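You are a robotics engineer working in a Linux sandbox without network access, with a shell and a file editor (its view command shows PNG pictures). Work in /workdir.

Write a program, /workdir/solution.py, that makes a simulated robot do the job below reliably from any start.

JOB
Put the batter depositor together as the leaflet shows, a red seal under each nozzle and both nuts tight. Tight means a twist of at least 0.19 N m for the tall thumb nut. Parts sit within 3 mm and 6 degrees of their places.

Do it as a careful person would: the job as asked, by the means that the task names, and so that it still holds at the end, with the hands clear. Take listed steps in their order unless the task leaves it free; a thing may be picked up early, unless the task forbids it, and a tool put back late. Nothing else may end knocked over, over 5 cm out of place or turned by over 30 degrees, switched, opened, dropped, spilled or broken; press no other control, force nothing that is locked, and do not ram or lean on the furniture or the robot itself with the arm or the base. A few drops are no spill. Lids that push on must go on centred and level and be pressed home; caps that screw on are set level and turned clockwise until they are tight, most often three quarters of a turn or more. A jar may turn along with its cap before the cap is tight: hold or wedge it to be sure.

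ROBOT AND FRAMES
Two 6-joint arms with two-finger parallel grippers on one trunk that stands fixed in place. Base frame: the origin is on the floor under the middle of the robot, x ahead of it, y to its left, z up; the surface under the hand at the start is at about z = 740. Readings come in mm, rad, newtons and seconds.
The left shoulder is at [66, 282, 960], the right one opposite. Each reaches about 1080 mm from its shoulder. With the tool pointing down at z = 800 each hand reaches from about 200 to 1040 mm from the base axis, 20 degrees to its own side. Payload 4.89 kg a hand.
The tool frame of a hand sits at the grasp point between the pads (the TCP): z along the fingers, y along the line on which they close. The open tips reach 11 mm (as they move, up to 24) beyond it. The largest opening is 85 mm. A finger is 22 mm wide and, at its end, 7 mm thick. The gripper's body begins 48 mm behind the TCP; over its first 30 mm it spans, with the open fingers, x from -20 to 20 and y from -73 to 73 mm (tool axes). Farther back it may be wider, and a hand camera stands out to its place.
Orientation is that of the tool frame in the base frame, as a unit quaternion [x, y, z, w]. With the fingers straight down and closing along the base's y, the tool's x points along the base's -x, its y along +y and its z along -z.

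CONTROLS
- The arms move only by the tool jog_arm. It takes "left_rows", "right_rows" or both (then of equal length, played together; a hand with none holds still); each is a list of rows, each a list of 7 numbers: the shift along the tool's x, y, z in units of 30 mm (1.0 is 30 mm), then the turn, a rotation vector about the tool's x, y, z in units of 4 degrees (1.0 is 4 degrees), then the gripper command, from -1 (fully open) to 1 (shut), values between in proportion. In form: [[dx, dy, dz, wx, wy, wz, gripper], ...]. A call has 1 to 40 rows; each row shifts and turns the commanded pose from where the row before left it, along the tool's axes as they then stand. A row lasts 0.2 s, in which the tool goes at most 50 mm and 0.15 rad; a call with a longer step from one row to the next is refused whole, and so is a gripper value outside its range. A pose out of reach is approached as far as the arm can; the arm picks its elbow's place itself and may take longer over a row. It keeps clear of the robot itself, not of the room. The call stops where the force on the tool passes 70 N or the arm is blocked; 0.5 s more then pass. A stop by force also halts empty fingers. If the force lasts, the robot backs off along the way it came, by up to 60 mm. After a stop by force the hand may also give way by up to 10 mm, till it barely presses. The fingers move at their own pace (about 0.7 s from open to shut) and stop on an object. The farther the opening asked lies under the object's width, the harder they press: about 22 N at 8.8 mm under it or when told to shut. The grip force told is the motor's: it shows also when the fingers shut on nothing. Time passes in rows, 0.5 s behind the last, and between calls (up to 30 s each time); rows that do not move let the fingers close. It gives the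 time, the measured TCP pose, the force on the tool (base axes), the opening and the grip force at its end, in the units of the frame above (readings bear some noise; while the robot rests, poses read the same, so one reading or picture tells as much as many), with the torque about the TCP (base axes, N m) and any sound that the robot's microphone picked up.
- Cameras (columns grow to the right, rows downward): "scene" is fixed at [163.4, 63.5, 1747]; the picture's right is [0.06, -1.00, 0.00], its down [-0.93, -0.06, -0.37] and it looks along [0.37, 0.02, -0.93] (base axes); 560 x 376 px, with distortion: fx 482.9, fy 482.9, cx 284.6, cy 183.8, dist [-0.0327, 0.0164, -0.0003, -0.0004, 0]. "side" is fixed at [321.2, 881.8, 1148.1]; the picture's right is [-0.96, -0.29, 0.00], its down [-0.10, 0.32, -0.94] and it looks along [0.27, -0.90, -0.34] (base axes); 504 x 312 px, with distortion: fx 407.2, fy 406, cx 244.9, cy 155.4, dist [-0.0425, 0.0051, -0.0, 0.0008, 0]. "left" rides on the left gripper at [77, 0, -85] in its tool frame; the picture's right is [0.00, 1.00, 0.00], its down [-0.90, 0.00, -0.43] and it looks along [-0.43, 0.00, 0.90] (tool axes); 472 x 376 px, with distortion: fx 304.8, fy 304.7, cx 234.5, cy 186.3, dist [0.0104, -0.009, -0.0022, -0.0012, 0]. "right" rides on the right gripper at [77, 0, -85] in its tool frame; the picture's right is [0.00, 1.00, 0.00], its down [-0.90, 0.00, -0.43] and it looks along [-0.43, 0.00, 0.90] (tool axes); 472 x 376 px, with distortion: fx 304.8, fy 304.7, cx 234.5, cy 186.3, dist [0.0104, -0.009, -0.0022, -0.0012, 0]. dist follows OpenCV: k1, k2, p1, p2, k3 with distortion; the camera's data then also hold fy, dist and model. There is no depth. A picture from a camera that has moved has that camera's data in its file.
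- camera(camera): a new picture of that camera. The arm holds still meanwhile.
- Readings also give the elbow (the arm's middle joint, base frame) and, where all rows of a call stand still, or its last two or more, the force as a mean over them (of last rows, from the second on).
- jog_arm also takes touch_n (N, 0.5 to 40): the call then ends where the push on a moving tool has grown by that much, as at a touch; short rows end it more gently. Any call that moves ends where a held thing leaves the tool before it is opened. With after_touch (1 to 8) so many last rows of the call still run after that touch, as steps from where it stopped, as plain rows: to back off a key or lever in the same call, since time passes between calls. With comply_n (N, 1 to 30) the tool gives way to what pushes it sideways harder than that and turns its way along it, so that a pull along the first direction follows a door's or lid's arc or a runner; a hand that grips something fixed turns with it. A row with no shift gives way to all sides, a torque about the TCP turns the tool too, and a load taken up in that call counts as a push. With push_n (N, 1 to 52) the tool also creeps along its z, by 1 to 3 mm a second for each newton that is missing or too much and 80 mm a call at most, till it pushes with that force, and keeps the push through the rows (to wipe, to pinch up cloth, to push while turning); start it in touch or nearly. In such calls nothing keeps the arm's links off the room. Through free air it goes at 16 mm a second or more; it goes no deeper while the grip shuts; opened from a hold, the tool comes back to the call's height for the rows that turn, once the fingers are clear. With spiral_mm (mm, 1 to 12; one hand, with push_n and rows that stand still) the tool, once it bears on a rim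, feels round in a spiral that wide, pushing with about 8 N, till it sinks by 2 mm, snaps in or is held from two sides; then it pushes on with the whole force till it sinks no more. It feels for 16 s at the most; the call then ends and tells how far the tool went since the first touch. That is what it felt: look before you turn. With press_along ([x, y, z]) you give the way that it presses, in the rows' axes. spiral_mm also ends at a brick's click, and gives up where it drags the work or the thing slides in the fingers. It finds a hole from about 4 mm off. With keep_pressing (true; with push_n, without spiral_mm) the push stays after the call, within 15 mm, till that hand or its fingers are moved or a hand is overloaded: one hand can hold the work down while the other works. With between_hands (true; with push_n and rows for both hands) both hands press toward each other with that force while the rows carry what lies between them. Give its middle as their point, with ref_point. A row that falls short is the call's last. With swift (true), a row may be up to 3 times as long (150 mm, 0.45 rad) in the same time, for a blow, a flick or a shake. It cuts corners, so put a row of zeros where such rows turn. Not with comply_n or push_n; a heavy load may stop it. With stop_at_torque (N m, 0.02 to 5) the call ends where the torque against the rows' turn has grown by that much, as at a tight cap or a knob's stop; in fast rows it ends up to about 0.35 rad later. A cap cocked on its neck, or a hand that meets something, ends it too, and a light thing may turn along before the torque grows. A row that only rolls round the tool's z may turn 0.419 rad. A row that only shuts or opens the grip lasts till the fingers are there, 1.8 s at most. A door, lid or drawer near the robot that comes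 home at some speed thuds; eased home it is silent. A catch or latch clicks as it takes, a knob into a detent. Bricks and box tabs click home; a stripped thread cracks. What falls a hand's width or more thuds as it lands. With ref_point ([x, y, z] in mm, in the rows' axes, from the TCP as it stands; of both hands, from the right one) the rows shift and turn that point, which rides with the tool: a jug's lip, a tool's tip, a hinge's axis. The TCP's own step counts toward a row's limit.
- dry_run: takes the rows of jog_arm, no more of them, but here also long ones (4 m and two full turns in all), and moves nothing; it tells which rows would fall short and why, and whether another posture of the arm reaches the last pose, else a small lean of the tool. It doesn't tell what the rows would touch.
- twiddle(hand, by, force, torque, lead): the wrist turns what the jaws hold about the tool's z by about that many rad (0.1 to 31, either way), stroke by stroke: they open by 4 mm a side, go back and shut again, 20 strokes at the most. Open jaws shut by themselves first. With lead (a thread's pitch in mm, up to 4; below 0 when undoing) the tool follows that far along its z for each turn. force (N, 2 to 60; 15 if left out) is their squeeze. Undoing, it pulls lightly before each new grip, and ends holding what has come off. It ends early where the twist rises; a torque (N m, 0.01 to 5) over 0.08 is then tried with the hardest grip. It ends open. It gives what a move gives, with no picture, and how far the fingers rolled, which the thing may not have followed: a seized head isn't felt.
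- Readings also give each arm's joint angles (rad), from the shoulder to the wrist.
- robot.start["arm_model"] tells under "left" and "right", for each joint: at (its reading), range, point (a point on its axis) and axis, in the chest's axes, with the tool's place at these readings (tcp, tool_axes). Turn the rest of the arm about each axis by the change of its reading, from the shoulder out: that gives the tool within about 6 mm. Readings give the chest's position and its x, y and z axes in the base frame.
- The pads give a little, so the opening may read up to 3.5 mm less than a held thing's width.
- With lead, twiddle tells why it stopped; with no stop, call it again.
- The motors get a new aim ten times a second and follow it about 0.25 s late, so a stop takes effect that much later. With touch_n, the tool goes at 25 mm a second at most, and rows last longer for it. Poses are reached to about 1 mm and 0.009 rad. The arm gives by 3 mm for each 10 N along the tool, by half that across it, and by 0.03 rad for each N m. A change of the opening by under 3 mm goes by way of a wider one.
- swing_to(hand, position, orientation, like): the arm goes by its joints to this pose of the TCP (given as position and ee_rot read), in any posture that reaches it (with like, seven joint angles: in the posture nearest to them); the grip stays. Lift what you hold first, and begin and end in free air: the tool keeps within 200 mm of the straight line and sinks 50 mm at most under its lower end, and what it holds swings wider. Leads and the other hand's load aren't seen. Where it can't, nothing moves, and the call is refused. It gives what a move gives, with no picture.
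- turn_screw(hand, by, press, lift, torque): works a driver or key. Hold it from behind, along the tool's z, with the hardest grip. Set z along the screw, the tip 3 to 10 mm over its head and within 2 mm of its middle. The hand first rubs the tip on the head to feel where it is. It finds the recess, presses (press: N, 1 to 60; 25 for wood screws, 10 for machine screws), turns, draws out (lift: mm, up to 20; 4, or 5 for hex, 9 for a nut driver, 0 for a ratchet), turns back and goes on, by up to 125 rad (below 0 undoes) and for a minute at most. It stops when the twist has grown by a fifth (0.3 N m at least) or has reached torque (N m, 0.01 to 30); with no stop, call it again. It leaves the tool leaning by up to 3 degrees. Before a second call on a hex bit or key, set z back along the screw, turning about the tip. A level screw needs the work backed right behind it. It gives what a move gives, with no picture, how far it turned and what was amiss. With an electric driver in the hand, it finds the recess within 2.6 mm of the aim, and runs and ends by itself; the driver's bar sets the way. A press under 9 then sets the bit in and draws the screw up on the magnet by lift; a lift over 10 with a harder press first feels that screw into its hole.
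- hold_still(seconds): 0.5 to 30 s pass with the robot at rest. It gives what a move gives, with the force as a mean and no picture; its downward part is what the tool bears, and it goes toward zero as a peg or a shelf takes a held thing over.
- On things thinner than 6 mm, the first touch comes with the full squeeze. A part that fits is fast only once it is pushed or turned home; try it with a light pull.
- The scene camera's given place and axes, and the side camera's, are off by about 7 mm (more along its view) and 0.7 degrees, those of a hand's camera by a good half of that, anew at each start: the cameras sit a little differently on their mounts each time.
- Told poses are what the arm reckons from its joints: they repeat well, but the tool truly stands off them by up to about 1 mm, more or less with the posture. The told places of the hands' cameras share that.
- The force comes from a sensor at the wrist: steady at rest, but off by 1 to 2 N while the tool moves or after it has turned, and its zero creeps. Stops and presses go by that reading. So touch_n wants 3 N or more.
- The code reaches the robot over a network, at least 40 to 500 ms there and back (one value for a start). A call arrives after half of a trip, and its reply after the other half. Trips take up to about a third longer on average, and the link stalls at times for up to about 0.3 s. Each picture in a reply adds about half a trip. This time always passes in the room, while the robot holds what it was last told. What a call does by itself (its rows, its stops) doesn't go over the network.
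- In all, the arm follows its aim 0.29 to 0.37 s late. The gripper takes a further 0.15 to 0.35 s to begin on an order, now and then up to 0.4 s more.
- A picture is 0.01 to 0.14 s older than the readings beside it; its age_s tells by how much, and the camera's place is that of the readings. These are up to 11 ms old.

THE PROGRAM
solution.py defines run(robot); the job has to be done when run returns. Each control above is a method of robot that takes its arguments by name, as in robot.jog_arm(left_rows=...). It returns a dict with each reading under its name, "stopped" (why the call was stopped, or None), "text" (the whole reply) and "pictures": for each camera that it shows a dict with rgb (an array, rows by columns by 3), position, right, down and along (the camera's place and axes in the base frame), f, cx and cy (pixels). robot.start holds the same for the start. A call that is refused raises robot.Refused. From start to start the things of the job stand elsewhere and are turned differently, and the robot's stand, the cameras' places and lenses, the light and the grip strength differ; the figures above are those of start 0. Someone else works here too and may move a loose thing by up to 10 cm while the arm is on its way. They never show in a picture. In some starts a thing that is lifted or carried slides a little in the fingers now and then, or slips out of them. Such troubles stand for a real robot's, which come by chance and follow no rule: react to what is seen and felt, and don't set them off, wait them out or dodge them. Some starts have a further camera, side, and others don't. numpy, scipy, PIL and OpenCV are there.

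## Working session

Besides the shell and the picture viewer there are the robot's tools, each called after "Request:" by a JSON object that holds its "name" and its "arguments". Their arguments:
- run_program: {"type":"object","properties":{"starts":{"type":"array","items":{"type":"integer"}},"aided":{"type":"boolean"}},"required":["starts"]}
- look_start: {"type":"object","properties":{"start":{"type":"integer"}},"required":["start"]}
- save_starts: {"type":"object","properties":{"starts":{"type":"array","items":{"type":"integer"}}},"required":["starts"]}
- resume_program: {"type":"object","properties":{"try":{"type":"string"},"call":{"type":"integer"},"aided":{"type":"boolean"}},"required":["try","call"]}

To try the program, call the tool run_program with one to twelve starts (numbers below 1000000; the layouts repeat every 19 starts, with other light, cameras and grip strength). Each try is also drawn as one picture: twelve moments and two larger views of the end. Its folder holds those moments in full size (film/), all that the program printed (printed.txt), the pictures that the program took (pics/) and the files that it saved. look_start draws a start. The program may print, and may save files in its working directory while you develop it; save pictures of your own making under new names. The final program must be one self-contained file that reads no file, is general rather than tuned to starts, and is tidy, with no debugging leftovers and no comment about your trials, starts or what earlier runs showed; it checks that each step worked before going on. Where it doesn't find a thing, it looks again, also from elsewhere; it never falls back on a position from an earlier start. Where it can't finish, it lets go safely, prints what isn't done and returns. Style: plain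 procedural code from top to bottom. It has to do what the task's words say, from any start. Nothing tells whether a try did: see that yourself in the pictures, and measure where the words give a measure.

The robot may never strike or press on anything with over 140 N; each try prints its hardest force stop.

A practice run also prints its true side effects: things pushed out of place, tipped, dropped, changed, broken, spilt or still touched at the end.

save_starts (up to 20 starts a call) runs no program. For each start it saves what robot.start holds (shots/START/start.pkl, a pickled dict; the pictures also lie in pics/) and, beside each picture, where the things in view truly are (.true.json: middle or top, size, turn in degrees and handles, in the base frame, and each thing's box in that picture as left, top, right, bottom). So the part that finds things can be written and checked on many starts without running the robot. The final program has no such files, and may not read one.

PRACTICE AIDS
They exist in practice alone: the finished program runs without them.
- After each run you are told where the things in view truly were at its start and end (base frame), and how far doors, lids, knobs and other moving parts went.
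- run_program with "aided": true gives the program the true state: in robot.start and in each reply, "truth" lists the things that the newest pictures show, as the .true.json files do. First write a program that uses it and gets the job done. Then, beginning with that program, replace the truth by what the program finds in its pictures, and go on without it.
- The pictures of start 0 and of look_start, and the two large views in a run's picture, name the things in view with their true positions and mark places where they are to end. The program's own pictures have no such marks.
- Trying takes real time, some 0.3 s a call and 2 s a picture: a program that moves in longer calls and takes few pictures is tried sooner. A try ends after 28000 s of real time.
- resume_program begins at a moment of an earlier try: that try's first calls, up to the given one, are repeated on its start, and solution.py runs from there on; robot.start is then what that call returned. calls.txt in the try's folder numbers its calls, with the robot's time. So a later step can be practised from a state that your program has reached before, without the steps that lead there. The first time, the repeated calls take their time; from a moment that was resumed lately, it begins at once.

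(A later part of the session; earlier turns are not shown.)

Request:
{"name": "run_program", "arguments": {"starts": [118,119,120,121,122,123,124,125,126,127,128,129]}}

```text
start 118: the program ran to its end; ended at 1064 s after 278 calls; force stops 0; side effects: none; picture: runs/030_start118/film.png
truly, at the start (base frame, mm): depositor body middle [621.0, -33.0, 793.0], turned -94.0 degrees; slide valve middle [393.0, -172.0, 754.0], turned 33.0 degrees; stop pin middle [858.0, 182.0, 757.0], turned 48.0 degrees; red seal middle [722.0, 88.0, 744.0], turned -86.0 degrees; steel nozzle middle [461.0, -374.0, 759.0], turned -3.0 degrees; red seal middle [512.0, 166.0, 744.0], turned -2.0 degrees; steel nozzle middle [640.0, -213.0, 759.0], turned -178.0 degrees; red seal middle [707.0, 281.0, 744.0], turned -116.0 degrees; steel nozzle middle [711.0, -433.0, 759.0], turned -125.0 degrees; red seal middle [597.0, 196.0, 744.0], turned -14.0 degrees; steel nozzle middle [580.0, -233.0, 759.0], turned 72.0 degrees; clamp plate middle [374.0, 90.0, 744.0], turned -65.0 degrees; tall thumb nut middle [495.0, -314.0, 754.0], turned -13.0 degrees; tall thumb nut middle [678.0, -269.0, 754.0], turned -102.0 degrees; pin block middle [730.0, 145.0, 751.0], turned -90.0 degrees; leaflet middle [874.0, -97.0, 873.0], turned -89.0 degrees
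truly, at the end (base frame, mm): depositor body middle [621.0, -33.0, 793.0], turned -94.0 degrees; slide valve middle [620.0, -34.0, 804.0], turned -94.0 degrees; stop pin middle [630.0, 104.0, 801.0], turned 29.0 degrees; steel nozzle middle [619.0, -55.0, 839.0], turned 23.0 degrees; red seal middle [622.0, -12.0, 816.0], turned -36.0 degrees; steel nozzle middle [616.0, -96.0, 839.0], turned 148.0 degrees; red seal middle [616.0, -96.0, 816.0], turned -149.0 degrees; steel nozzle middle [622.0, -13.0, 839.0], turned -99.0 degrees; red seal middle [620.0, -54.0, 816.0], turned -49.0 degrees; steel nozzle middle [625.0, 29.0, 839.0], turned 98.0 degrees; clamp plate middle [620.0, -33.0, 828.0], turned -94.0 degrees; tall thumb nut middle [628.0, 76.0, 846.0], turned 125.0 degrees; tall thumb nut middle [613.0, -143.0, 846.0], turned 166.0 degrees; grinding cone middle [525.0, -610.0, 751.0], turned -90.0 degrees; grinding ring middle [605.0, -600.0, 755.0], turned -90.0 degrees; flour drawer middle [542.0, -706.0, 760.0], turned -84.0 degrees
The depositor is put together and both nuts are tight.

start 119: the program ran to its end; ended at 1178 s after 317 calls; force stops 0; side effects: none; picture: runs/030_start119/film.png
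truly, at the start (base frame, mm): depositor body middle [750.0, -26.0, 793.0], turned -92.0 degrees; slide valve middle [593.0, -229.0, 754.0], turned -172.0 degrees; stop pin middle [826.0, 274.0, 757.0], turned 75.0 degrees; red seal middle [755.0, 162.0, 744.0], turned -89.0 degrees; steel nozzle middle [993.0, -307.0, 759.0], turned -31.0 degrees; red seal middle [866.0, 341.0, 744.0], turned 40.0 degrees; steel nozzle middle [937.0, -386.0, 759.0], turned -35.0 degrees; red seal middle [787.0, 231.0, 744.0], turned 179.0 degrees; steel nozzle middle [874.0, 49.0, 759.0], turned -159.0 degrees; red seal middle [709.0, 348.0, 744.0], turned -30.0 degrees; steel nozzle middle [867.0, -47.0, 759.0], turned 165.0 degrees; clamp plate middle [530.0, 71.0, 744.0], turned -130.0 degrees; tall thumb nut middle [631.0, -300.0, 754.0], turned 157.0 degrees; tall thumb nut middle [797.0, -193.0, 754.0], turned -98.0 degrees; pin block middle [880.0, 195.0, 751.0], turned -90.0 degrees
truly, at the end (base frame, mm): depositor body middle [750.0, -26.0, 793.0], turned -92.0 degrees; slide valve middle [750.0, -26.0, 804.0], turned -92.0 degrees; stop pin middle [753.0, 111.0, 801.0], turned 43.0 degrees; red seal middle [752.0, 37.0, 816.0], turned -91.0 degrees; steel nozzle middle [748.0, -89.0, 839.0], turned -3.0 degrees; steel nozzle middle [752.0, 37.0, 839.0], turned -7.0 degrees; red seal middle [751.0, -5.0, 816.0], turned 147.0 degrees; steel nozzle middle [750.0, -5.0, 839.0], turned 169.0 degrees; red seal middle [749.0, -47.0, 816.0], turned -62.0 degrees; steel nozzle middle [749.0, -47.0, 839.0], turned -168.0 degrees; clamp plate middle [750.0, -27.0, 828.0], turned -92.0 degrees; tall thumb nut middle [747.0, -136.0, 846.0], turned 65.0 degrees; tall thumb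 nut middle [753.0, 84.0, 846.0], turned -26.0 degrees; grinding cone middle [675.0, -560.0, 751.0], turned -90.0 degrees
Trouble: the valve is not where it was.
The depositor is put together and both nuts are tight.

start 120: the program ran to its end; ended at 1139 s after 312 calls; force stops 0; side effects: none; picture: runs/030_start120/film.png
truly, at the start (base frame, mm): depositor body middle [715.0, 50.0, 793.0], turned -90.0 degrees; slide valve middle [614.0, -157.0, 754.0], turned 94.0 degrees; stop pin middle [564.0, 178.0, 757.0], turned 18.0 degrees; red seal middle [588.0, 225.0, 744.0], turned -1.0 degrees; steel nozzle middle [816.0, 11.0, 759.0], turned -57.0 degrees; red seal middle [670.0, 287.0, 744.0], turned 67.0 degrees; steel nozzle middle [881.0, -208.0, 759.0], turned 20.0 degrees; red seal middle [822.0, 161.0, 744.0], turned -5.0 degrees; steel nozzle middle [751.0, -226.0, 759.0], turned 0.0 degrees; red seal middle [764.0, 230.0, 744.0], turned -167.0 degrees; steel nozzle middle [832.0, -151.0, 759.0], turned -159.0 degrees; clamp plate middle [505.0, -55.0, 744.0], turned 79.0 degrees; tall thumb nut middle [731.0, -335.0, 754.0], turned -31.0 degrees; tall thumb nut middle [766.0, -143.0, 754.0], turned 144.0 degrees; pin block middle [830.0, 245.0, 751.0], turned -90.0 degrees; grinding ring middle [705.0, -500.0, 755.0], turned -90.0 degrees
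truly, at the end (base frame, mm): depositor body middle [715.0, 50.0, 793.0], turned -90.0 degrees; slide valve middle [715.0, 49.0, 804.0], turned -90.0 degrees; stop pin middle [715.0, 187.0, 801.0], turned -12.0 degrees; red seal middle [715.0, 29.0, 816.0], turned -31.0 degrees; steel nozzle middle [714.0, -13.0, 839.0], turned -102.0 degrees; red seal middle [714.0, -13.0, 816.0], turned 38.0 degrees; steel nozzle middle [714.0, 71.0, 839.0], turned 50.0 degrees; red seal middle [715.0, 71.0, 816.0], turned -36.0 degrees; steel nozzle middle [715.0, 29.0, 839.0], turned 29.0 degrees; red seal middle [714.0, 113.0, 816.0], turned 88.0 degrees; steel nozzle middle [715.0, 112.0, 839.0], turned -129.0 degrees; clamp plate middle [714.0, 50.0, 828.0], turned 90.0 degrees; tall thumb nut middle [715.0, -60.0, 846.0], turned -44.0 degrees; tall thumb nut middle [715.0, 160.0, 846.0], turned 127.0 degrees; grinding cone middle [625.0, -510.0, 751.0], turned -90.0 degrees; flour drawer middle [642.0, -606.0, 760.0], turned -84.0 degrees
Trouble: the nut is not where it was.
The depositor is put together and both nuts are tight.

start 121: the program ran to its end; ended at 1101 s after 280 calls; force stops 0; side effects: none; picture: runs/030_start121/film.png
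truly, at the start (base frame, mm): depositor body middle [615.0, 65.0, 793.0], turned -91.0 degrees; slide valve middle [399.0, -79.0, 754.0], turned 95.0 degrees; stop pin middle [714.0, 77.0, 757.0], turned -123.0 degrees; red seal middle [501.0, 62.0, 744.0], turned 88.0 degrees; steel nozzle middle [766.0, -297.0, 759.0], turned -110.0 degrees; red seal middle [746.0, 176.0, 744.0], turned 26.0 degrees; steel nozzle middle [742.0, -192.0, 759.0], turned 101.0 degrees; red seal middle [829.0, 326.0, 744.0], turned 70.0 degrees; steel nozzle middle [656.0, -191.0, 759.0], turned 151.0 degrees; red seal middle [725.0, 20.0, 744.0], turned -105.0 degrees; steel nozzle middle [683.0, -314.0, 759.0], turned -128.0 degrees; clamp plate middle [505.0, 274.0, 744.0], turned 93.0 degrees; tall thumb nut middle [455.0, -180.0, 754.0], turned 78.0 degrees; tall thumb nut middle [619.0, -105.0, 754.0], turned 93.0 degrees; pin block middle [730.0, 245.0, 751.0], turned -90.0 degrees; leaflet middle [881.0, -33.0, 873.0], turned -89.0 degrees
truly, at the end (base frame, mm): depositor body middle [615.0, 65.0, 793.0], turned -91.0 degrees; slide valve middle [615.0, 65.0, 804.0], turned -91.0 degrees; stop pin middle [616.0, 203.0, 801.0], turned -153.0 degrees; red seal middle [615.0, 128.0, 816.0], turned 115.0 degrees; steel nozzle middle [614.0, 44.0, 839.0], turned -81.0 degrees; red seal middle [614.0, 44.0, 816.0], turned -18.0 degrees; steel nozzle middle [615.0, 128.0, 839.0], turned 130.0 degrees; red seal middle [614.0, 2.0, 816.0], turned 41.0 degrees; steel nozzle middle [615.0, 86.0, 839.0], turned -179.0 degrees; red seal middle [615.0, 86.0, 816.0], turned -76.0 degrees; steel nozzle middle [614.0, 2.0, 839.0], turned -98.0 degrees; clamp plate middle [614.0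, 65.0, 828.0], turned 89.0 degrees; tall thumb nut middle [613.0, -45.0, 846.0], turned 58.0 degrees; tall thumb nut middle [616.0, 175.0, 846.0], turned 74.0 degrees; grinding cone middle [525.0, -510.0, 751.0], turned -90.0 degrees; flour drawer middle [542.0, -606.0, 760.0], turned -84.0 degrees
The depositor is put together and both nuts are tight.

start 122: the program ran to its end; ended at 1227 s after 352 calls; force stops 0; side effects: none; picture: runs/030_start122/film.png
truly, at the start (base frame, mm): depositor body middle [644.0, -98.0, 793.0], turned -91.0 degrees; slide valve middle [542.0, -304.0, 754.0], turned -92.0 degrees; stop pin middle [734.0, -153.0, 757.0], turned 58.0 degrees; red seal middle [654.0, 119.0, 744.0], turned 12.0 degrees; steel nozzle middle [465.0, -373.0, 759.0], turned -174.0 degrees; red seal middle [780.0, 217.0, 744.0], turned -69.0 degrees; steel nozzle middle [770.0, -234.0, 759.0], turned 19.0 degrees; red seal middle [861.0, 168.0, 744.0], turned -150.0 degrees; steel nozzle middle [778.0, -60.0, 759.0], turned -76.0 degrees; red seal middle [750.0, 14.0, 744.0], turned 28.0 degrees; steel nozzle middle [718.0, -498.0, 759.0], turned -154.0 degrees; clamp plate middle [457.0, 55.0, 744.0], turned 134.0 degrees; tall thumb nut middle [605.0, -419.0, 754.0], turned -45.0 degrees; tall thumb nut middle [615.0, -295.0, 754.0], turned -15.0 degrees; pin block middle [780.0, 95.0, 751.0], turned -90.0 degrees; leaflet middle [916.0, -163.0, 873.0], turned -92.0 degrees
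truly, at the end (base frame, mm): depositor body middle [644.0, -98.0, 793.0], turned -91.0 degrees; slide valve middle [644.0, -99.0, 804.0], turned -91.0 degrees; stop pin middle [645.0, 40.0, 801.0], turned 88.0 degrees; red seal middle [643.0, -119.0, 816.0], turned -17.0 degrees; steel nozzle middle [645.0, -35.0, 839.0], turned -140.0 degrees; red seal middle [643.0, -161.0, 816.0], turned -100.0 degrees; steel nozzle middle [644.0, -119.0, 839.0], turned 49.0 degrees; red seal middle [644.0, -77.0, 816.0], turned 17.0 degrees; steel nozzle middle [643.0, -162.0, 839.0], turned -107.0 degrees; red seal middle [645.0, -35.0, 816.0], turned -3.0 degrees; steel nozzle middle [644.0, -78.0, 839.0], turned -124.0 degrees; clamp plate middle [644.0, -98.0, 828.0], turned 89.0 degrees; tall thumb nut middle [645.0, 12.0, 846.0], turned -50.0 degrees; tall thumb nut middle [642.0, -208.0, 846.0], turned -38.0 degrees; grinding cone middle [575.0, -660.0, 751.0], turned -90.0 degrees; vanilla ganache disc middle [685.0, 492.0, 748.0], turned -90.0 degrees
Trouble: the grip on the seal is lost.
The seal has slipped out of the fingers.
Trouble: the nozzle is not where it was.
The depositor is put together and both nuts are tight.

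start 123: the program ran to its end; ended at 1134 s after 300 calls; force stops 0; side effects: none; picture: runs/030_start123/film.png
truly, at the start (base frame, mm): depositor body middle [715.0, -100.0, 793.0], turned -90.0 degrees; slide valve middle [474.0, -370.0, 754.0], turned -46.0 degrees; stop pin middle [554.0, 109.0, 757.0], turned -30.0 degrees; red seal middle [726.0, 64.0, 744.0], turned 72.0 degrees; steel nozzle middle [776.0, -273.0, 759.0], turned 80.0 degrees; red seal middle [814.0, 34.0, 744.0], turned -7.0 degrees; steel nozzle middle [750.0, -442.0, 759.0], turned -110.0 degrees; red seal middle [846.0, 187.0, 744.0], turned -115.0 degrees; steel nozzle middle [614.0, -43.0, 759.0], turned -96.0 degrees; red seal middle [734.0, 131.0, 744.0], turned 12.0 degrees; steel nozzle middle [970.0, -436.0, 759.0], turned -7.0 degrees; clamp plate middle [635.0, 173.0, 744.0], turned 105.0 degrees; tall thumb nut middle [724.0, -275.0, 754.0], turned -147.0 degrees; tall thumb nut middle [836.0, -89.0, 754.0], turned 116.0 degrees; pin block middle [830.0, 95.0, 751.0], turned -90.0 degrees; grinding cone middle [625.0, -660.0, 751.0], turned -90.0 degrees
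truly, at the end (base frame, mm): depositor body middle [715.0, -100.0, 793.0], turned -90.0 degrees; slide valve middle [715.0, -101.0, 804.0], turned -90.0 degrees; stop pin middle [715.0, 37.0, 801.0], turned -59.0 degrees; steel nozzle middle [715.0, -79.0, 839.0], turned 169.0 degrees; steel nozzle middle [715.0, -37.0, 839.0], turned -80.0 degrees; red seal middle [715.0, -121.0, 816.0], turned -144.0 degrees; steel nozzle middle [715.0, -121.0, 839.0], turned -143.0 degrees; red seal middle [715.0, -163.0, 816.0], turned -15.0 degrees; steel nozzle middle [715.0, -163.0, 839.0], turned 22.0 degrees; clamp plate middle [715.0, -100.0, 828.0], turned 90.0 degrees; tall thumb nut middle [715.0, 10.0, 846.0], turned -145.0 degrees; tall thumb nut middle [715.0, -210.0, 846.0], turned 85.0 degrees; grinding cone middle [625.0, -660.0, 751.0], turned -90.0 degrees
The depositor is put together and both nuts are tight.

start 124: the program ran to its end; ended at 1153 s after 320 calls; force stops 0; side effects: none; picture: runs/030_start124/film.png
truly, at the start (base frame, mm): depositor body middle [661.0, -94.0, 793.0], turned -89.0 degrees; slide valve middle [397.0, -162.0, 754.0], turned 94.0 degrees; stop pin middle [800.0, -129.0, 757.0], turned 1.0 degrees; red seal middle [643.0, 115.0, 744.0], turned 14.0 degrees; steel nozzle middle [764.0, -323.0, 759.0], turned -13.0 degrees; red seal middle [690.0, 173.0, 744.0], turned 20.0 degrees; steel nozzle middle [746.0, -267.0, 759.0], turned 109.0 degrees; red seal middle [866.0, 165.0, 744.0], turned 77.0 degrees; steel nozzle middle [564.0, -264.0, 759.0], turned -39.0 degrees; red seal middle [786.0, -72.0, 744.0], turned 69.0 degrees; steel nozzle middle [659.0, -451.0, 759.0], turned 169.0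 degrees; clamp plate middle [546.0, 212.0, 744.0], turned 96.0 degrees; tall thumb nut middle [736.0, -496.0, 754.0], turned 169.0 degrees; tall thumb nut middle [789.0, -420.0, 754.0], turned -41.0 degrees; pin block middle [780.0, 95.0, 751.0], turned -90.0 degrees; grinding ring middle [655.0, -650.0, 755.0], turned -90.0 degrees
truly, at the end (base frame, mm): depositor body middle [661.0, -94.0, 793.0], turned -89.0 degrees; slide valve middle [661.0, -95.0, 804.0], turned -89.0 degrees; stop pin middle [658.0, 44.0, 801.0], turned 32.0 degrees; red seal middle [661.0, -115.0, 816.0], turned -15.0 degrees; steel nozzle middle [660.0, -73.0, 839.0], turned 18.0 degrees; red seal middle [662.0, -157.0, 816.0], turned -10.0 degrees; steel nozzle middle [662.0, -157.0, 839.0], turned -174.0 degrees; red seal middle [660.0, -31.0, 816.0], turned 45.0 degrees; steel nozzle middle [659.0, -31.0, 839.0], turned -8.0 degrees; red seal middle [660.0, -73.0, 816.0], turned 43.0 degrees; steel nozzle middle [661.0, -115.0, 839.0], turned -160.0 degrees; clamp plate middle [660.0, -94.0, 828.0], turned 91.0 degrees; tall thumb nut middle [659.0, 16.0, 846.0], turned -175.0 degrees; tall thumb nut middle [662.0, -204.0, 846.0], turned -66.0 degrees; grinding cone middle [575.0, -660.0, 751.0], turned -90.0 degrees; vanilla ganache disc middle [685.0, 492.0, 748.0], turned -90.0 degrees
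Trouble: the fingers missed the seal.
The depositor is put together and both nuts are tight.

start 125: the program ran to its end; ended at 1170 s after 317 calls; force stops 0; side effects: none; picture: runs/030_start125/film.png
truly, at the start (base frame, mm): depositor body middle [812.0, -54.0, 793.0], turned 105.0 degrees; slide valve middle [630.0, -329.0, 754.0], turned 92.0 degrees; stop pin middle [948.0, 180.0, 757.0], turned 41.0 degrees; red seal middle [630.0, 42.0, 744.0], turned 138.0 degrees; steel nozzle middle [819.0, -306.0, 759.0], turned 38.0 degrees; red seal middle [757.0, 245.0, 744.0], turned -155.0 degrees; steel nozzle middle [735.0, -352.0, 759.0], turned 1.0 degrees; red seal middle [713.0, 165.0, 744.0], turned 134.0 degrees; steel nozzle middle [964.0, -374.0, 759.0], turned -115.0 degrees; red seal middle [946.0, 245.0, 744.0], turned -37.0 degrees; steel nozzle middle [747.0, -261.0, 759.0], turned 162.0 degrees; clamp plate middle [552.0, 204.0, 744.0], turned -62.0 degrees; tall thumb nut middle [689.0, -238.0, 754.0], turned 45.0 degrees; tall thumb nut middle [825.0, -391.0, 754.0], turned -166.0 degrees; grinding cone middle [675.0, -610.0, 751.0], turned -90.0 degrees; grinding ring middle [755.0, -600.0, 755.0], turned -90.0 degrees
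truly, at the end (base frame, mm): depositor body middle [812.0, -54.0, 793.0], turned 105.0 degrees; slide valve middle [812.0, -55.0, 804.0], turned -75.0 degrees; stop pin middle [776.0, 79.0, 801.0], turned 26.0 degrees; red seal middle [828.0, -115.0, 816.0], turned -178.0 degrees; steel nozzle middle [807.0, -34.0, 839.0], turned 88.0 degrees; red seal middle [807.0, -34.0, 816.0], turned -172.0 degrees; steel nozzle middle [796.0, 7.0, 839.0], turned 47.0 degrees; red seal middle [817.0, -74.0, 816.0], turned -179.0 degrees; steel nozzle middle [829.0, -115.0, 839.0], turned -69.0 degrees; red seal middle [795.0, 7.0, 816.0], turned -52.0 degrees; steel nozzle middle [818.0, -74.0, 839.0], turned -152.0 degrees; clamp plate middle [812.0, -54.0, 828.0], turned -75.0 degrees; tall thumb nut middle [841.0, -160.0, 846.0], turned 17.0 degrees; tall thumb nut middle [783.0, 52.0, 846.0], turned -106.0 degrees; grinding cone middle [675.0, -610.0, 751.0], turned -90.0 degrees
Trouble: the grip on the valve is lost.
The valve has slipped out of the fingers.
The depositor is put together and both nuts are tight.

start 126: the program ran to its end; ended at 1151 s after 318 calls; force stops 0; side effects: none; picture: runs/030_start126/film.png
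truly, at the start (base frame, mm): depositor body middle [782.0, -43.0, 793.0], turned -90.0 degrees; slide valve middle [664.0, -259.0, 754.0], turned -86.0 degrees; stop pin middle [890.0, 48.0, 757.0], turned -167.0 degrees; red seal middle [996.0, 167.0, 744.0], turned -6.0 degrees; steel nozzle middle [884.0, -424.0, 759.0], turned 87.0 degrees; red seal middle [766.0, 228.0, 744.0], turned -26.0 degrees; steel nozzle middle [459.0, -139.0, 759.0], turned -32.0 degrees; red seal middle [895.0, 210.0, 744.0], turned -77.0 degrees; steel nozzle middle [867.0, -349.0, 759.0], turned -87.0 degrees; red seal middle [545.0, 232.0, 744.0], turned -119.0 degrees; steel nozzle middle [730.0, -220.0, 759.0], turned 109.0 degrees; clamp plate middle [623.0, 56.0, 744.0], turned 68.0 degrees; tall thumb nut middle [877.0, -129.0, 754.0], turned -136.0 degrees; tall thumb nut middle [808.0, -248.0, 754.0], turned 56.0 degrees; pin block middle [880.0, 145.0, 751.0], turned -90.0 degrees
truly, at the end (base frame, mm): depositor body middle [782.0, -43.0, 793.0], turned -90.0 degrees; slide valve middle [782.0, -44.0, 804.0], turned -90.0 degrees; stop pin middle [782.0, 94.0, 801.0], turned 163.0 degrees; red seal middle [782.0, 20.0, 816.0], turned -51.0 degrees; steel nozzle middle [782.0, -65.0, 839.0], turned 117.0 degrees; red seal middle [782.0, -65.0, 816.0], turned -56.0 degrees; steel nozzle middle [782.0, -107.0, 839.0], turned -2.0 degrees; red seal middle [782.0, -22.0, 816.0], turned -93.0 degrees; steel nozzle middle [782.0, -23.0, 839.0], turned -55.0 degrees; red seal middle [782.0, -107.0, 816.0], turned -88.0 degrees; steel nozzle middle [782.0, 19.0, 839.0], turned 136.0 degrees; clamp plate middle [782.0, -44.0, 828.0], turned 90.0 degrees; tall thumb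 nut middle [782.0, 67.0, 846.0], turned 115.0 degrees; tall thumb nut middle [782.0, -153.0, 846.0], turned 24.0 degrees
Trouble: the seal is not where it was.
The depositor is put together and both nuts are tight.

start 127: the program ran to its end; ended at 1094 s after 291 calls; force stops 0; side effects: none; picture: runs/030_start127/film.png
truly, at the start (base frame, mm): depositor body middle [726.0, 53.0, 793.0], turned -93.0 degrees; slide valve middle [611.0, -100.0, 754.0], turned -93.0 degrees; stop pin middle [578.0, 105.0, 757.0], turned -17.0 degrees; red seal middle [526.0, 83.0, 744.0], turned 134.0 degrees; steel nozzle middle [435.0, -67.0, 759.0], turned 96.0 degrees; red seal middle [832.0, 106.0, 744.0], turned 100.0 degrees; steel nozzle middle [684.0, -190.0, 759.0], turned -139.0 degrees; red seal middle [877.0, 346.0, 744.0], turned -175.0 degrees; steel nozzle middle [904.0, -316.0, 759.0], turned -134.0 degrees; red seal middle [541.0, 292.0, 744.0], turned -174.0 degrees; steel nozzle middle [769.0, -151.0, 759.0], turned -22.0 degrees; clamp plate middle [476.0, 185.0, 744.0], turned -4.0 degrees; tall thumb nut middle [711.0, -116.0, 754.0], turned -76.0 degrees; tall thumb nut middle [880.0, -258.0, 754.0], turned -135.0 degrees; grinding ring middle [705.0, -500.0, 755.0], turned -90.0 degrees; bronze bush middle [795.0, -485.0, 760.0], turned -90.0 degrees
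truly, at the end (base frame, mm): depositor body middle [725.0, 53.0, 793.0], turned -93.0 degrees; slide valve middle [725.0, 52.0, 804.0], turned -93.0 degrees; stop pin middle [733.0, 190.0, 801.0], turned -49.0 degrees; red seal middle [726.0, 73.0, 816.0], turned 102.0 degrees; steel nozzle middle [722.0, -11.0, 839.0], turned 123.0 degrees; red seal middle [729.0, 116.0, 816.0], turned 142.0 degrees; steel nozzle middle [729.0, 115.0, 839.0], turned -111.0 degrees; red seal middle [722.0, -10.0, 816.0], turned 154.0 degrees; steel nozzle middle [726.0, 73.0, 839.0], turned -108.0 degrees; red seal middle [724.0, 32.0, 816.0], turned 154.0 degrees; steel nozzle middle [724.0, 32.0, 839.0], turned -26.0 degrees; clamp plate middle [725.0, 52.0, 828.0], turned -93.0 degrees; tall thumb nut middle [732.0, 162.0, 846.0], turned -145.0 degrees; tall thumb nut middle [719.0, -57.0, 846.0], turned 132.0 degrees; grinding cone middle [625.0, -510.0, 751.0], turned -90.0 degrees; flour drawer middle [642.0, -606.0, 760.0], turned -84.0 degrees
The depositor is put together and both nuts are tight.

start 128: the program ran to its end; ended at 1042 s after 275 calls; force stops 0; side effects: none; picture: runs/030_start128/film.png
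truly, at the start (base frame, mm): depositor body middle [708.0, 78.0, 793.0], turned -96.0 degrees; slide valve middle [491.0, -166.0, 754.0], turned 39.0 degrees; stop pin middle [814.0, 340.0, 757.0], turned 65.0 degrees; red seal middle [615.0, 336.0, 744.0], turned 112.0 degrees; steel nozzle middle [737.0, -387.0, 759.0], turned 81.0 degrees; red seal middle [711.0, 408.0, 744.0], turned 28.0 degrees; steel nozzle middle [818.0, 73.0, 759.0], turned 89.0 degrees; red seal middle [702.0, 304.0, 744.0], turned 56.0 degrees; steel nozzle middle [713.0, -183.0, 759.0], turned 52.0 degrees; red seal middle [530.0, 244.0, 744.0], turned -1.0 degrees; steel nozzle middle [871.0, -308.0, 759.0], turned -74.0 degrees; clamp plate middle [597.0, 172.0, 744.0], turned -92.0 degrees; tall thumb nut middle [775.0, -280.0, 754.0], turned 125.0 degrees; tall thumb nut middle [552.0, -21.0, 754.0], turned 141.0 degrees; pin block middle [830.0, 245.0, 751.0], turned -90.0 degrees
truly, at the end (base frame, mm): depositor body middle [707.0, 78.0, 793.0], turned -96.0 degrees; slide valve middle [707.0, 77.0, 804.0], turned -96.0 degrees; stop pin middle [720.0, 215.0, 801.0], turned 30.0 degrees; red seal middle [705.0, 57.0, 816.0], turned 75.0 degrees; steel nozzle middle [709.0, 99.0, 839.0], turned 105.0 degrees; red seal middle [701.0, 15.0, 816.0], turned -8.0 degrees; steel nozzle middle [701.0, 15.0, 839.0], turned 53.0 degrees; red seal middle [709.0, 99.0, 816.0], turned 19.0 degrees; steel nozzle middle [714.0, 141.0, 839.0], turned 77.0 degrees; red seal middle [713.0, 141.0, 816.0], turned -37.0 degrees; steel nozzle middle [705.0, 57.0, 839.0], turned -50.0 degrees; clamp plate middle [707.0, 77.0, 828.0], turned -96.0 degrees; tall thumb nut middle [697.0, -31.0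, 846.0], turned 35.0 degrees; tall thumb nut middle [718.0, 187.0, 846.0], turned -159.0 degrees; grinding cone middle [625.0, -510.0, 751.0], turned -90.0 degrees; flour drawer middle [642.0, -606.0, 760.0], turned -84.0 degrees
The depositor is put together and both nuts are tight.

start 129: the program ran to its end; ended at 1340 s after 362 calls; force stops 0; side effects: none; picture: runs/030_start129/film.png
truly, at the start (base frame, mm): depositor body middle [615.0, -150.0, 793.0], turned -90.0 degrees; slide valve middle [544.0, -383.0, 754.0], turned 173.0 degrees; stop pin middle [563.0, 152.0, 757.0], turned 75.0 degrees; red seal middle [506.0, -197.0, 744.0], turned -133.0 degrees; steel nozzle middle [416.0, -263.0, 759.0], turned 115.0 degrees; red seal middle [690.0, 160.0, 744.0], turned 169.0 degrees; steel nozzle middle [717.0, -179.0, 759.0], turned -34.0 degrees; red seal middle [874.0, 72.0, 744.0], turned 73.0 degrees; steel nozzle middle [768.0, -498.0, 759.0], turned -154.0 degrees; red seal middle [424.0, 164.0, 744.0], turned -65.0 degrees; steel nozzle middle [630.0, -513.0, 759.0], turned -159.0 degrees; clamp plate middle [434.0, 21.0, 744.0], turned 135.0 degrees; tall thumb nut middle [476.0, -252.0, 754.0], turned 159.0 degrees; tall thumb nut middle [704.0, -461.0, 754.0], turned 119.0 degrees; pin block middle [730.0, 45.0, 751.0], turned -90.0 degrees; leaflet middle [879.0, -200.0, 873.0], turned -90.0 degrees
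truly, at the end (base frame, mm): depositor body middle [615.0, -150.0, 793.0], turned -90.0 degrees; slide valve middle [615.0, -150.0, 804.0], turned -90.0 degrees; stop pin middle [615.0, -12.0, 801.0], turned 45.0 degrees; red seal middle [615.0, -87.0, 816.0], turned -104.0 degrees; steel nozzle middle [615.0, -171.0, 839.0], turned 145.0 degrees; red seal middle [615.0, -171.0, 816.0], turned 135.0 degrees; steel nozzle middle [615.0, -213.0, 839.0], turned 11.0 degrees; red seal middle [614.0, -129.0, 816.0], turned 74.0 degrees; steel nozzle middle [615.0, -87.0, 839.0], turned -128.0 degrees; red seal middle [615.0, -213.0, 816.0], turned -97.0 degrees; steel nozzle middle [615.0, -129.0, 839.0], turned -129.0 degrees; clamp plate middle [614.0, -150.0, 828.0], turned 90.0 degrees; tall thumb nut middle [614.0, -40.0, 846.0], turned 112.0 degrees; tall thumb nut middle [615.0, -260.0, 846.0], turned 94.0 degrees; grinding cone middle [525.0, -710.0, 751.0], turned -90.0 degrees; vanilla ganache disc middle [635.0, 442.0, 748.0], turned -90.0 degrees
The depositor is put together and both nuts are tight.
```

View /workdir/runs/030_start123/film.png

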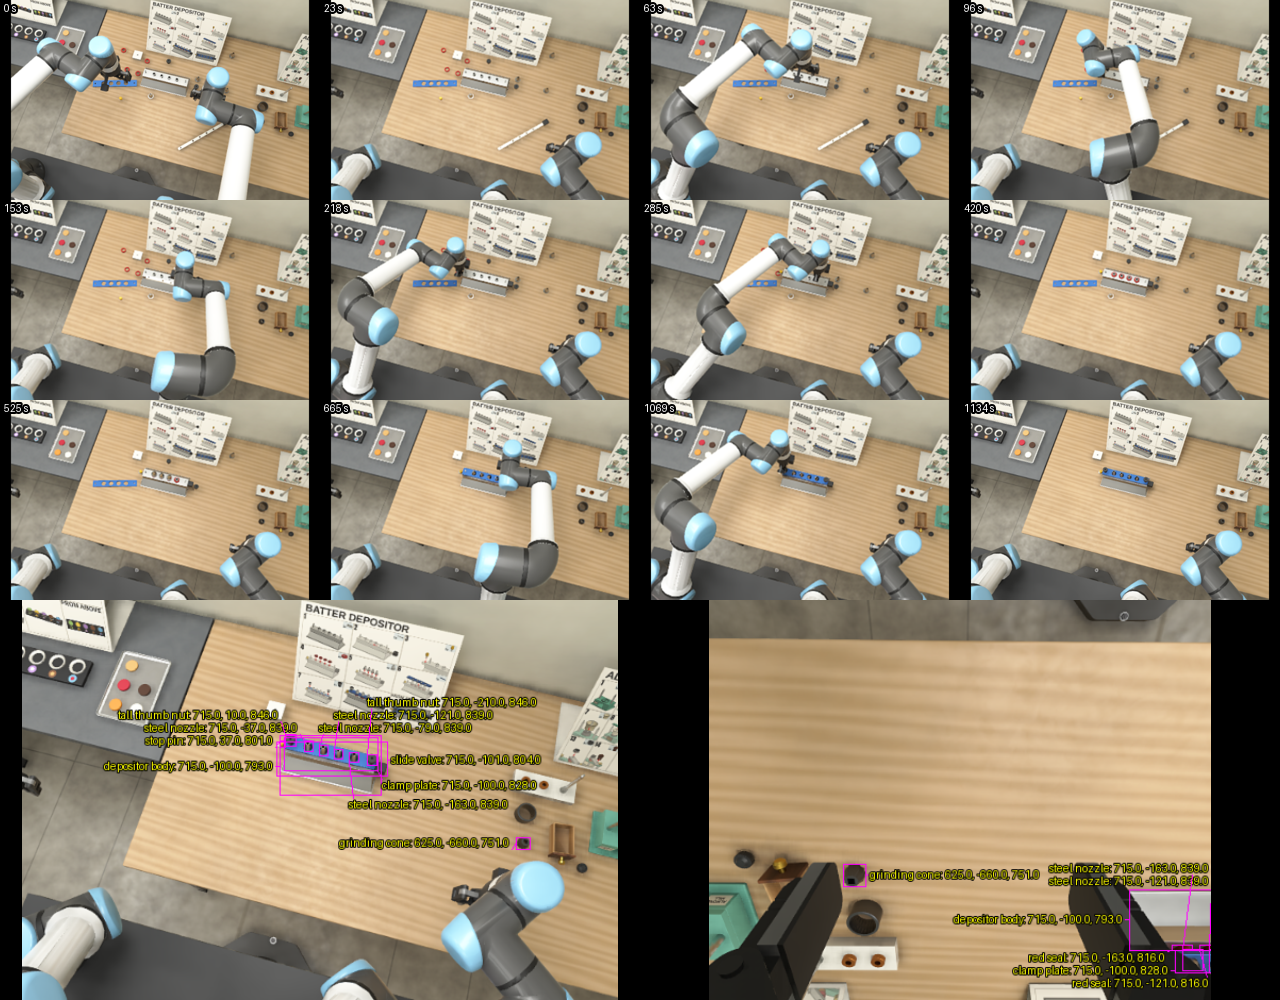

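```bash
cd /workdir && ls runs/030_start123 runs/030_start123/film; ls runs/030_start123/pics | wc -l; cut -c1-150 runs/030_start123/calls.txt | head -20; grep -n twiddle runs/030_start1*/calls.txt | cut -c1-260
```

```text
runs/030_start123:
calls.txt
film
film.png
pics
printed.txt
solution.py

runs/030_start123/film:
00_0s.png
01_23s.png
02_63s.png
03_96s.png
04_153s.png
05_218s.png
06_285s.png
07_420s.png
08_525s.png
09_665s.png
10_1069s.png
11_1134s.png
170
1 1.6 s hold_still
2 4.5 s jog_arm
3 6.8 s jog_arm
4 6.9 s camera
5 9.7 s jog_arm
6 9.7 s camera
7 11.9 s jog_arm
8 12.0 s camera
9 14.8 s jog_arm
10 14.8 s camera
11 17.2 s jog_arm
12 17.3 s camera
13 20.1 s jog_arm
14 20.1 s camera
15 23.1 s jog_arm
16 26.4 s jog_arm
17 26.5 s camera
18 29.3 s jog_arm
19 29.4 s camera
20 31.7 s jog_arm
runs/030_start118/calls.txt:247:247 706.5 s twiddle
runs/030_start118/calls.txt:248:248 770.9 s twiddle
runs/030_start118/calls.txt:249:249 793.0 s twiddle
runs/030_start118/calls.txt:257:257 881.1 s twiddle
runs/030_start118/calls.txt:258:258 946.1 s twiddle
runs/030_start118/calls.txt:259:259 982.5 s twiddle
runs/030_start118/calls.txt:260:260 995.0 s twiddle
runs/030_start118/calls.txt:268:268 1029.3 s twiddle
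runs/030_start118/calls.txt:269:269 1042.2 s twiddle
runs/030_start119/calls.txt:286:286 814.8 s twiddle
runs/030_start119/calls.txt:287:287 879.4 s twiddle
runs/030_start119/calls.txt:288:288 902.6 s twiddle
runs/030_start119/calls.txt:296:296 991.6 s twiddle
runs/030_start119/calls.txt:297:297 1057.2 s twiddle
runs/030_start119/calls.txt:298:298 1093.7 s twiddle
runs/030_start119/calls.txt:299:299 1106.3 s twiddle
runs/030_start119/calls.txt:307:307 1141.6 s twiddle
runs/030_start119/calls.txt:308:308 1154.6 s twiddle
runs/030_start120/calls.txt:282:282 773.4 s twiddle
runs/030_start120/calls.txt:283:283 836.8 s twiddle
runs/030_start120/calls.txt:284:284 859.2 s twiddle
runs/030_start120/calls.txt:292:292 944.5 s twiddle
runs/030_start120/calls.txt:293:293 1008.6 s twiddle
runs/030_start120/calls.txt:294:294 1044.0 s twiddle
runs/030_start120/calls.txt:295:295 1057.0 s twiddle
runs/030_start120/calls.txt:303:303 1110.6 s twiddle
runs/030_start120/calls.txt:304:304 1123.2 s twiddle
runs/030_start121/calls.txt:250:250 741.9 s twiddle
runs/030_start121/calls.txt:251:251 807.2 s twiddle
runs/030_start121/calls.txt:252:252 829.3 s twiddle
runs/030_start121/calls.txt:260:260 915.4 s twiddle
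runs/030_start121/calls.txt:261:261 979.2 s twiddle
runs/030_start121/calls.txt:262:262 1013.3 s twiddle
runs/030_start121/calls.txt:263:263 1025.8 s twiddle
runs/030_start121/calls.txt:271:271 1071.8 s twiddle
runs/030_start121/calls.txt:272:272 1084.6 s twiddle
runs/030_start122/calls.txt:321:321 868.4 s twiddle
runs/030_start122/calls.txt:322:322 933.1 s twiddle
runs/030_start122/calls.txt:323:323 955.1 s twiddle
runs/030_start122/calls.txt:331:331 1042.7 s twiddle
runs/030_start122/calls.txt:332:332 1106.2 s twiddle
runs/030_start122/calls.txt:333:333 1132.9 s twiddle
runs/030_start122/calls.txt:334:334 1145.9 s twiddle
runs/030_start122/calls.txt:342:342 1190.9 s twiddle
runs/030_start122/calls.txt:343:343 1205.2 s twiddle
runs/030_start123/calls.txt:269:269 775.5 s twiddle
runs/030_start123/calls.txt:270:270 840.1 s twiddle
runs/030_start123/calls.txt:271:271 862.1 s twiddle
runs/030_start123/calls.txt:279:279 948.7 s twiddle
runs/030_start123/calls.txt:280:280 1015.1 s twiddle
runs/030_start123/calls.txt:281:281 1041.2 s twiddle
runs/030_start123/calls.txt:282:282 1053.8 s twiddle
runs/030_start123/calls.txt:290:290 1099.8 s twiddle
runs/030_start123/calls.txt:291:291 1112.6 s twiddle
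runs/030_start124/calls.txt:288:288 783.5 s twiddle
runs/030_start124/calls.txt:289:289 847.9 s twiddle
runs/030_start124/calls.txt:290:290 869.7 s twiddle
runs/030_start124/calls.txt:298:298 955.5 s twiddle
runs/030_start124/calls.txt:299:299 1018.9 s twiddle
runs/030_start124/calls.txt:300:300 1045.2 s twiddle
runs/030_start124/calls.txt:301:301 1058.0 s twiddle
runs/030_start124/calls.txt:309:309 1103.6 s twiddle
runs/030_start124/calls.txt:310:310 1119.3 s twiddle
runs/030_start124/calls.txt:311:311 1132.2 s twiddle
runs/030_start125/calls.txt:286:286 810.7 s twiddle
runs/030_start125/calls.txt:287:287 874.4 s twiddle
runs/030_start125/calls.txt:288:288 896.0 s twiddle
runs/030_start125/calls.txt:296:296 984.5 s twiddle
runs/030_start125/calls.txt:297:297 1047.2 s twiddle
runs/030_start125/calls.txt:298:298 1073.5 s twiddle
runs/030_start125/calls.txt:299:299 1086.3 s twiddle
runs/030_start125/calls.txt:307:307 1132.2 s twiddle
runs/030_start125/calls.txt:308:308 1144.9 s twiddle
runs/030_start126/calls.txt:286:286 776.7 s twiddle
runs/030_start126/calls.txt:287:287 841.7 s twiddle
runs/030_start126/calls.txt:288:288 863.8 s twiddle
runs/030_start126/calls.txt:296:296 950.2 s twiddle
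runs/030_start126/calls.txt:297:297 1014.3 s twiddle
runs/030_start126/calls.txt:298:298 1040.2 s twiddle
runs/030_start126/calls.txt:299:299 1052.7 s twiddle
runs/030_start126/calls.txt:307:307 1101.0 s twiddle
runs/030_start126/calls.txt:308:308 1115.0 s twiddle
runs/030_start126/calls.txt:309:309 1128.4 s twiddle
runs/030_start127/calls.txt:261:261 739.7 s twiddle
runs/030_start127/calls.txt:262:262 804.6 s twiddle
runs/030_start127/calls.txt:263:263 827.3 s twiddle
runs/030_start127/calls.txt:271:271 915.7 s twiddle
runs/030_start127/calls.txt:272:272 979.7 s twiddle
runs/030_start127/calls.txt:273:273 1016.0 s twiddle
runs/030_start127/calls.txt:274:274 1028.7 s twiddle
runs/030_start127/calls.txt:282:282 1063.5 s twiddle
runs/030_start127/calls.txt:283:283 1076.3 s twiddle
runs/030_start128/calls.txt:245:245 688.4 s twiddle
runs/030_start128/calls.txt:246:246 753.6 s twiddle
runs/030_start128/calls.txt:247:247 770.0 s twiddle
runs/030_start128/calls.txt:255:255 855.5 s twiddle
runs/030_start128/calls.txt:256:256 919.9 s twiddle
runs/030_start128/calls.txt:257:257 956.9 s twiddle
runs/030_start128/calls.txt:258:258 970.1 s twiddle
runs/030_start128/calls.txt:266:266 1014.6 s twiddle
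runs/030_start128/calls.txt:267:267 1027.3 s twiddle
runs/030_start129/calls.txt:334:334 1004.7 s twiddle
runs/030_start129/calls.txt:335:335 1068.4 s twiddle
runs/030_start129/calls.txt:342:342 1151.5 s twiddle
runs/030_start129/calls.txt:343:343 1213.8 s twiddle
runs/030_start129/calls.txt:344:344 1248.6 s twiddle
runs/030_start129/calls.txt:345:345 1261.4 s twiddle
runs/030_start129/calls.txt:352:352 1293.0 s twiddle
runs/030_start129/calls.txt:353:353 1308.9 s twiddle
runs/030_start129/calls.txt:354:354 1321.5 s twiddle
```

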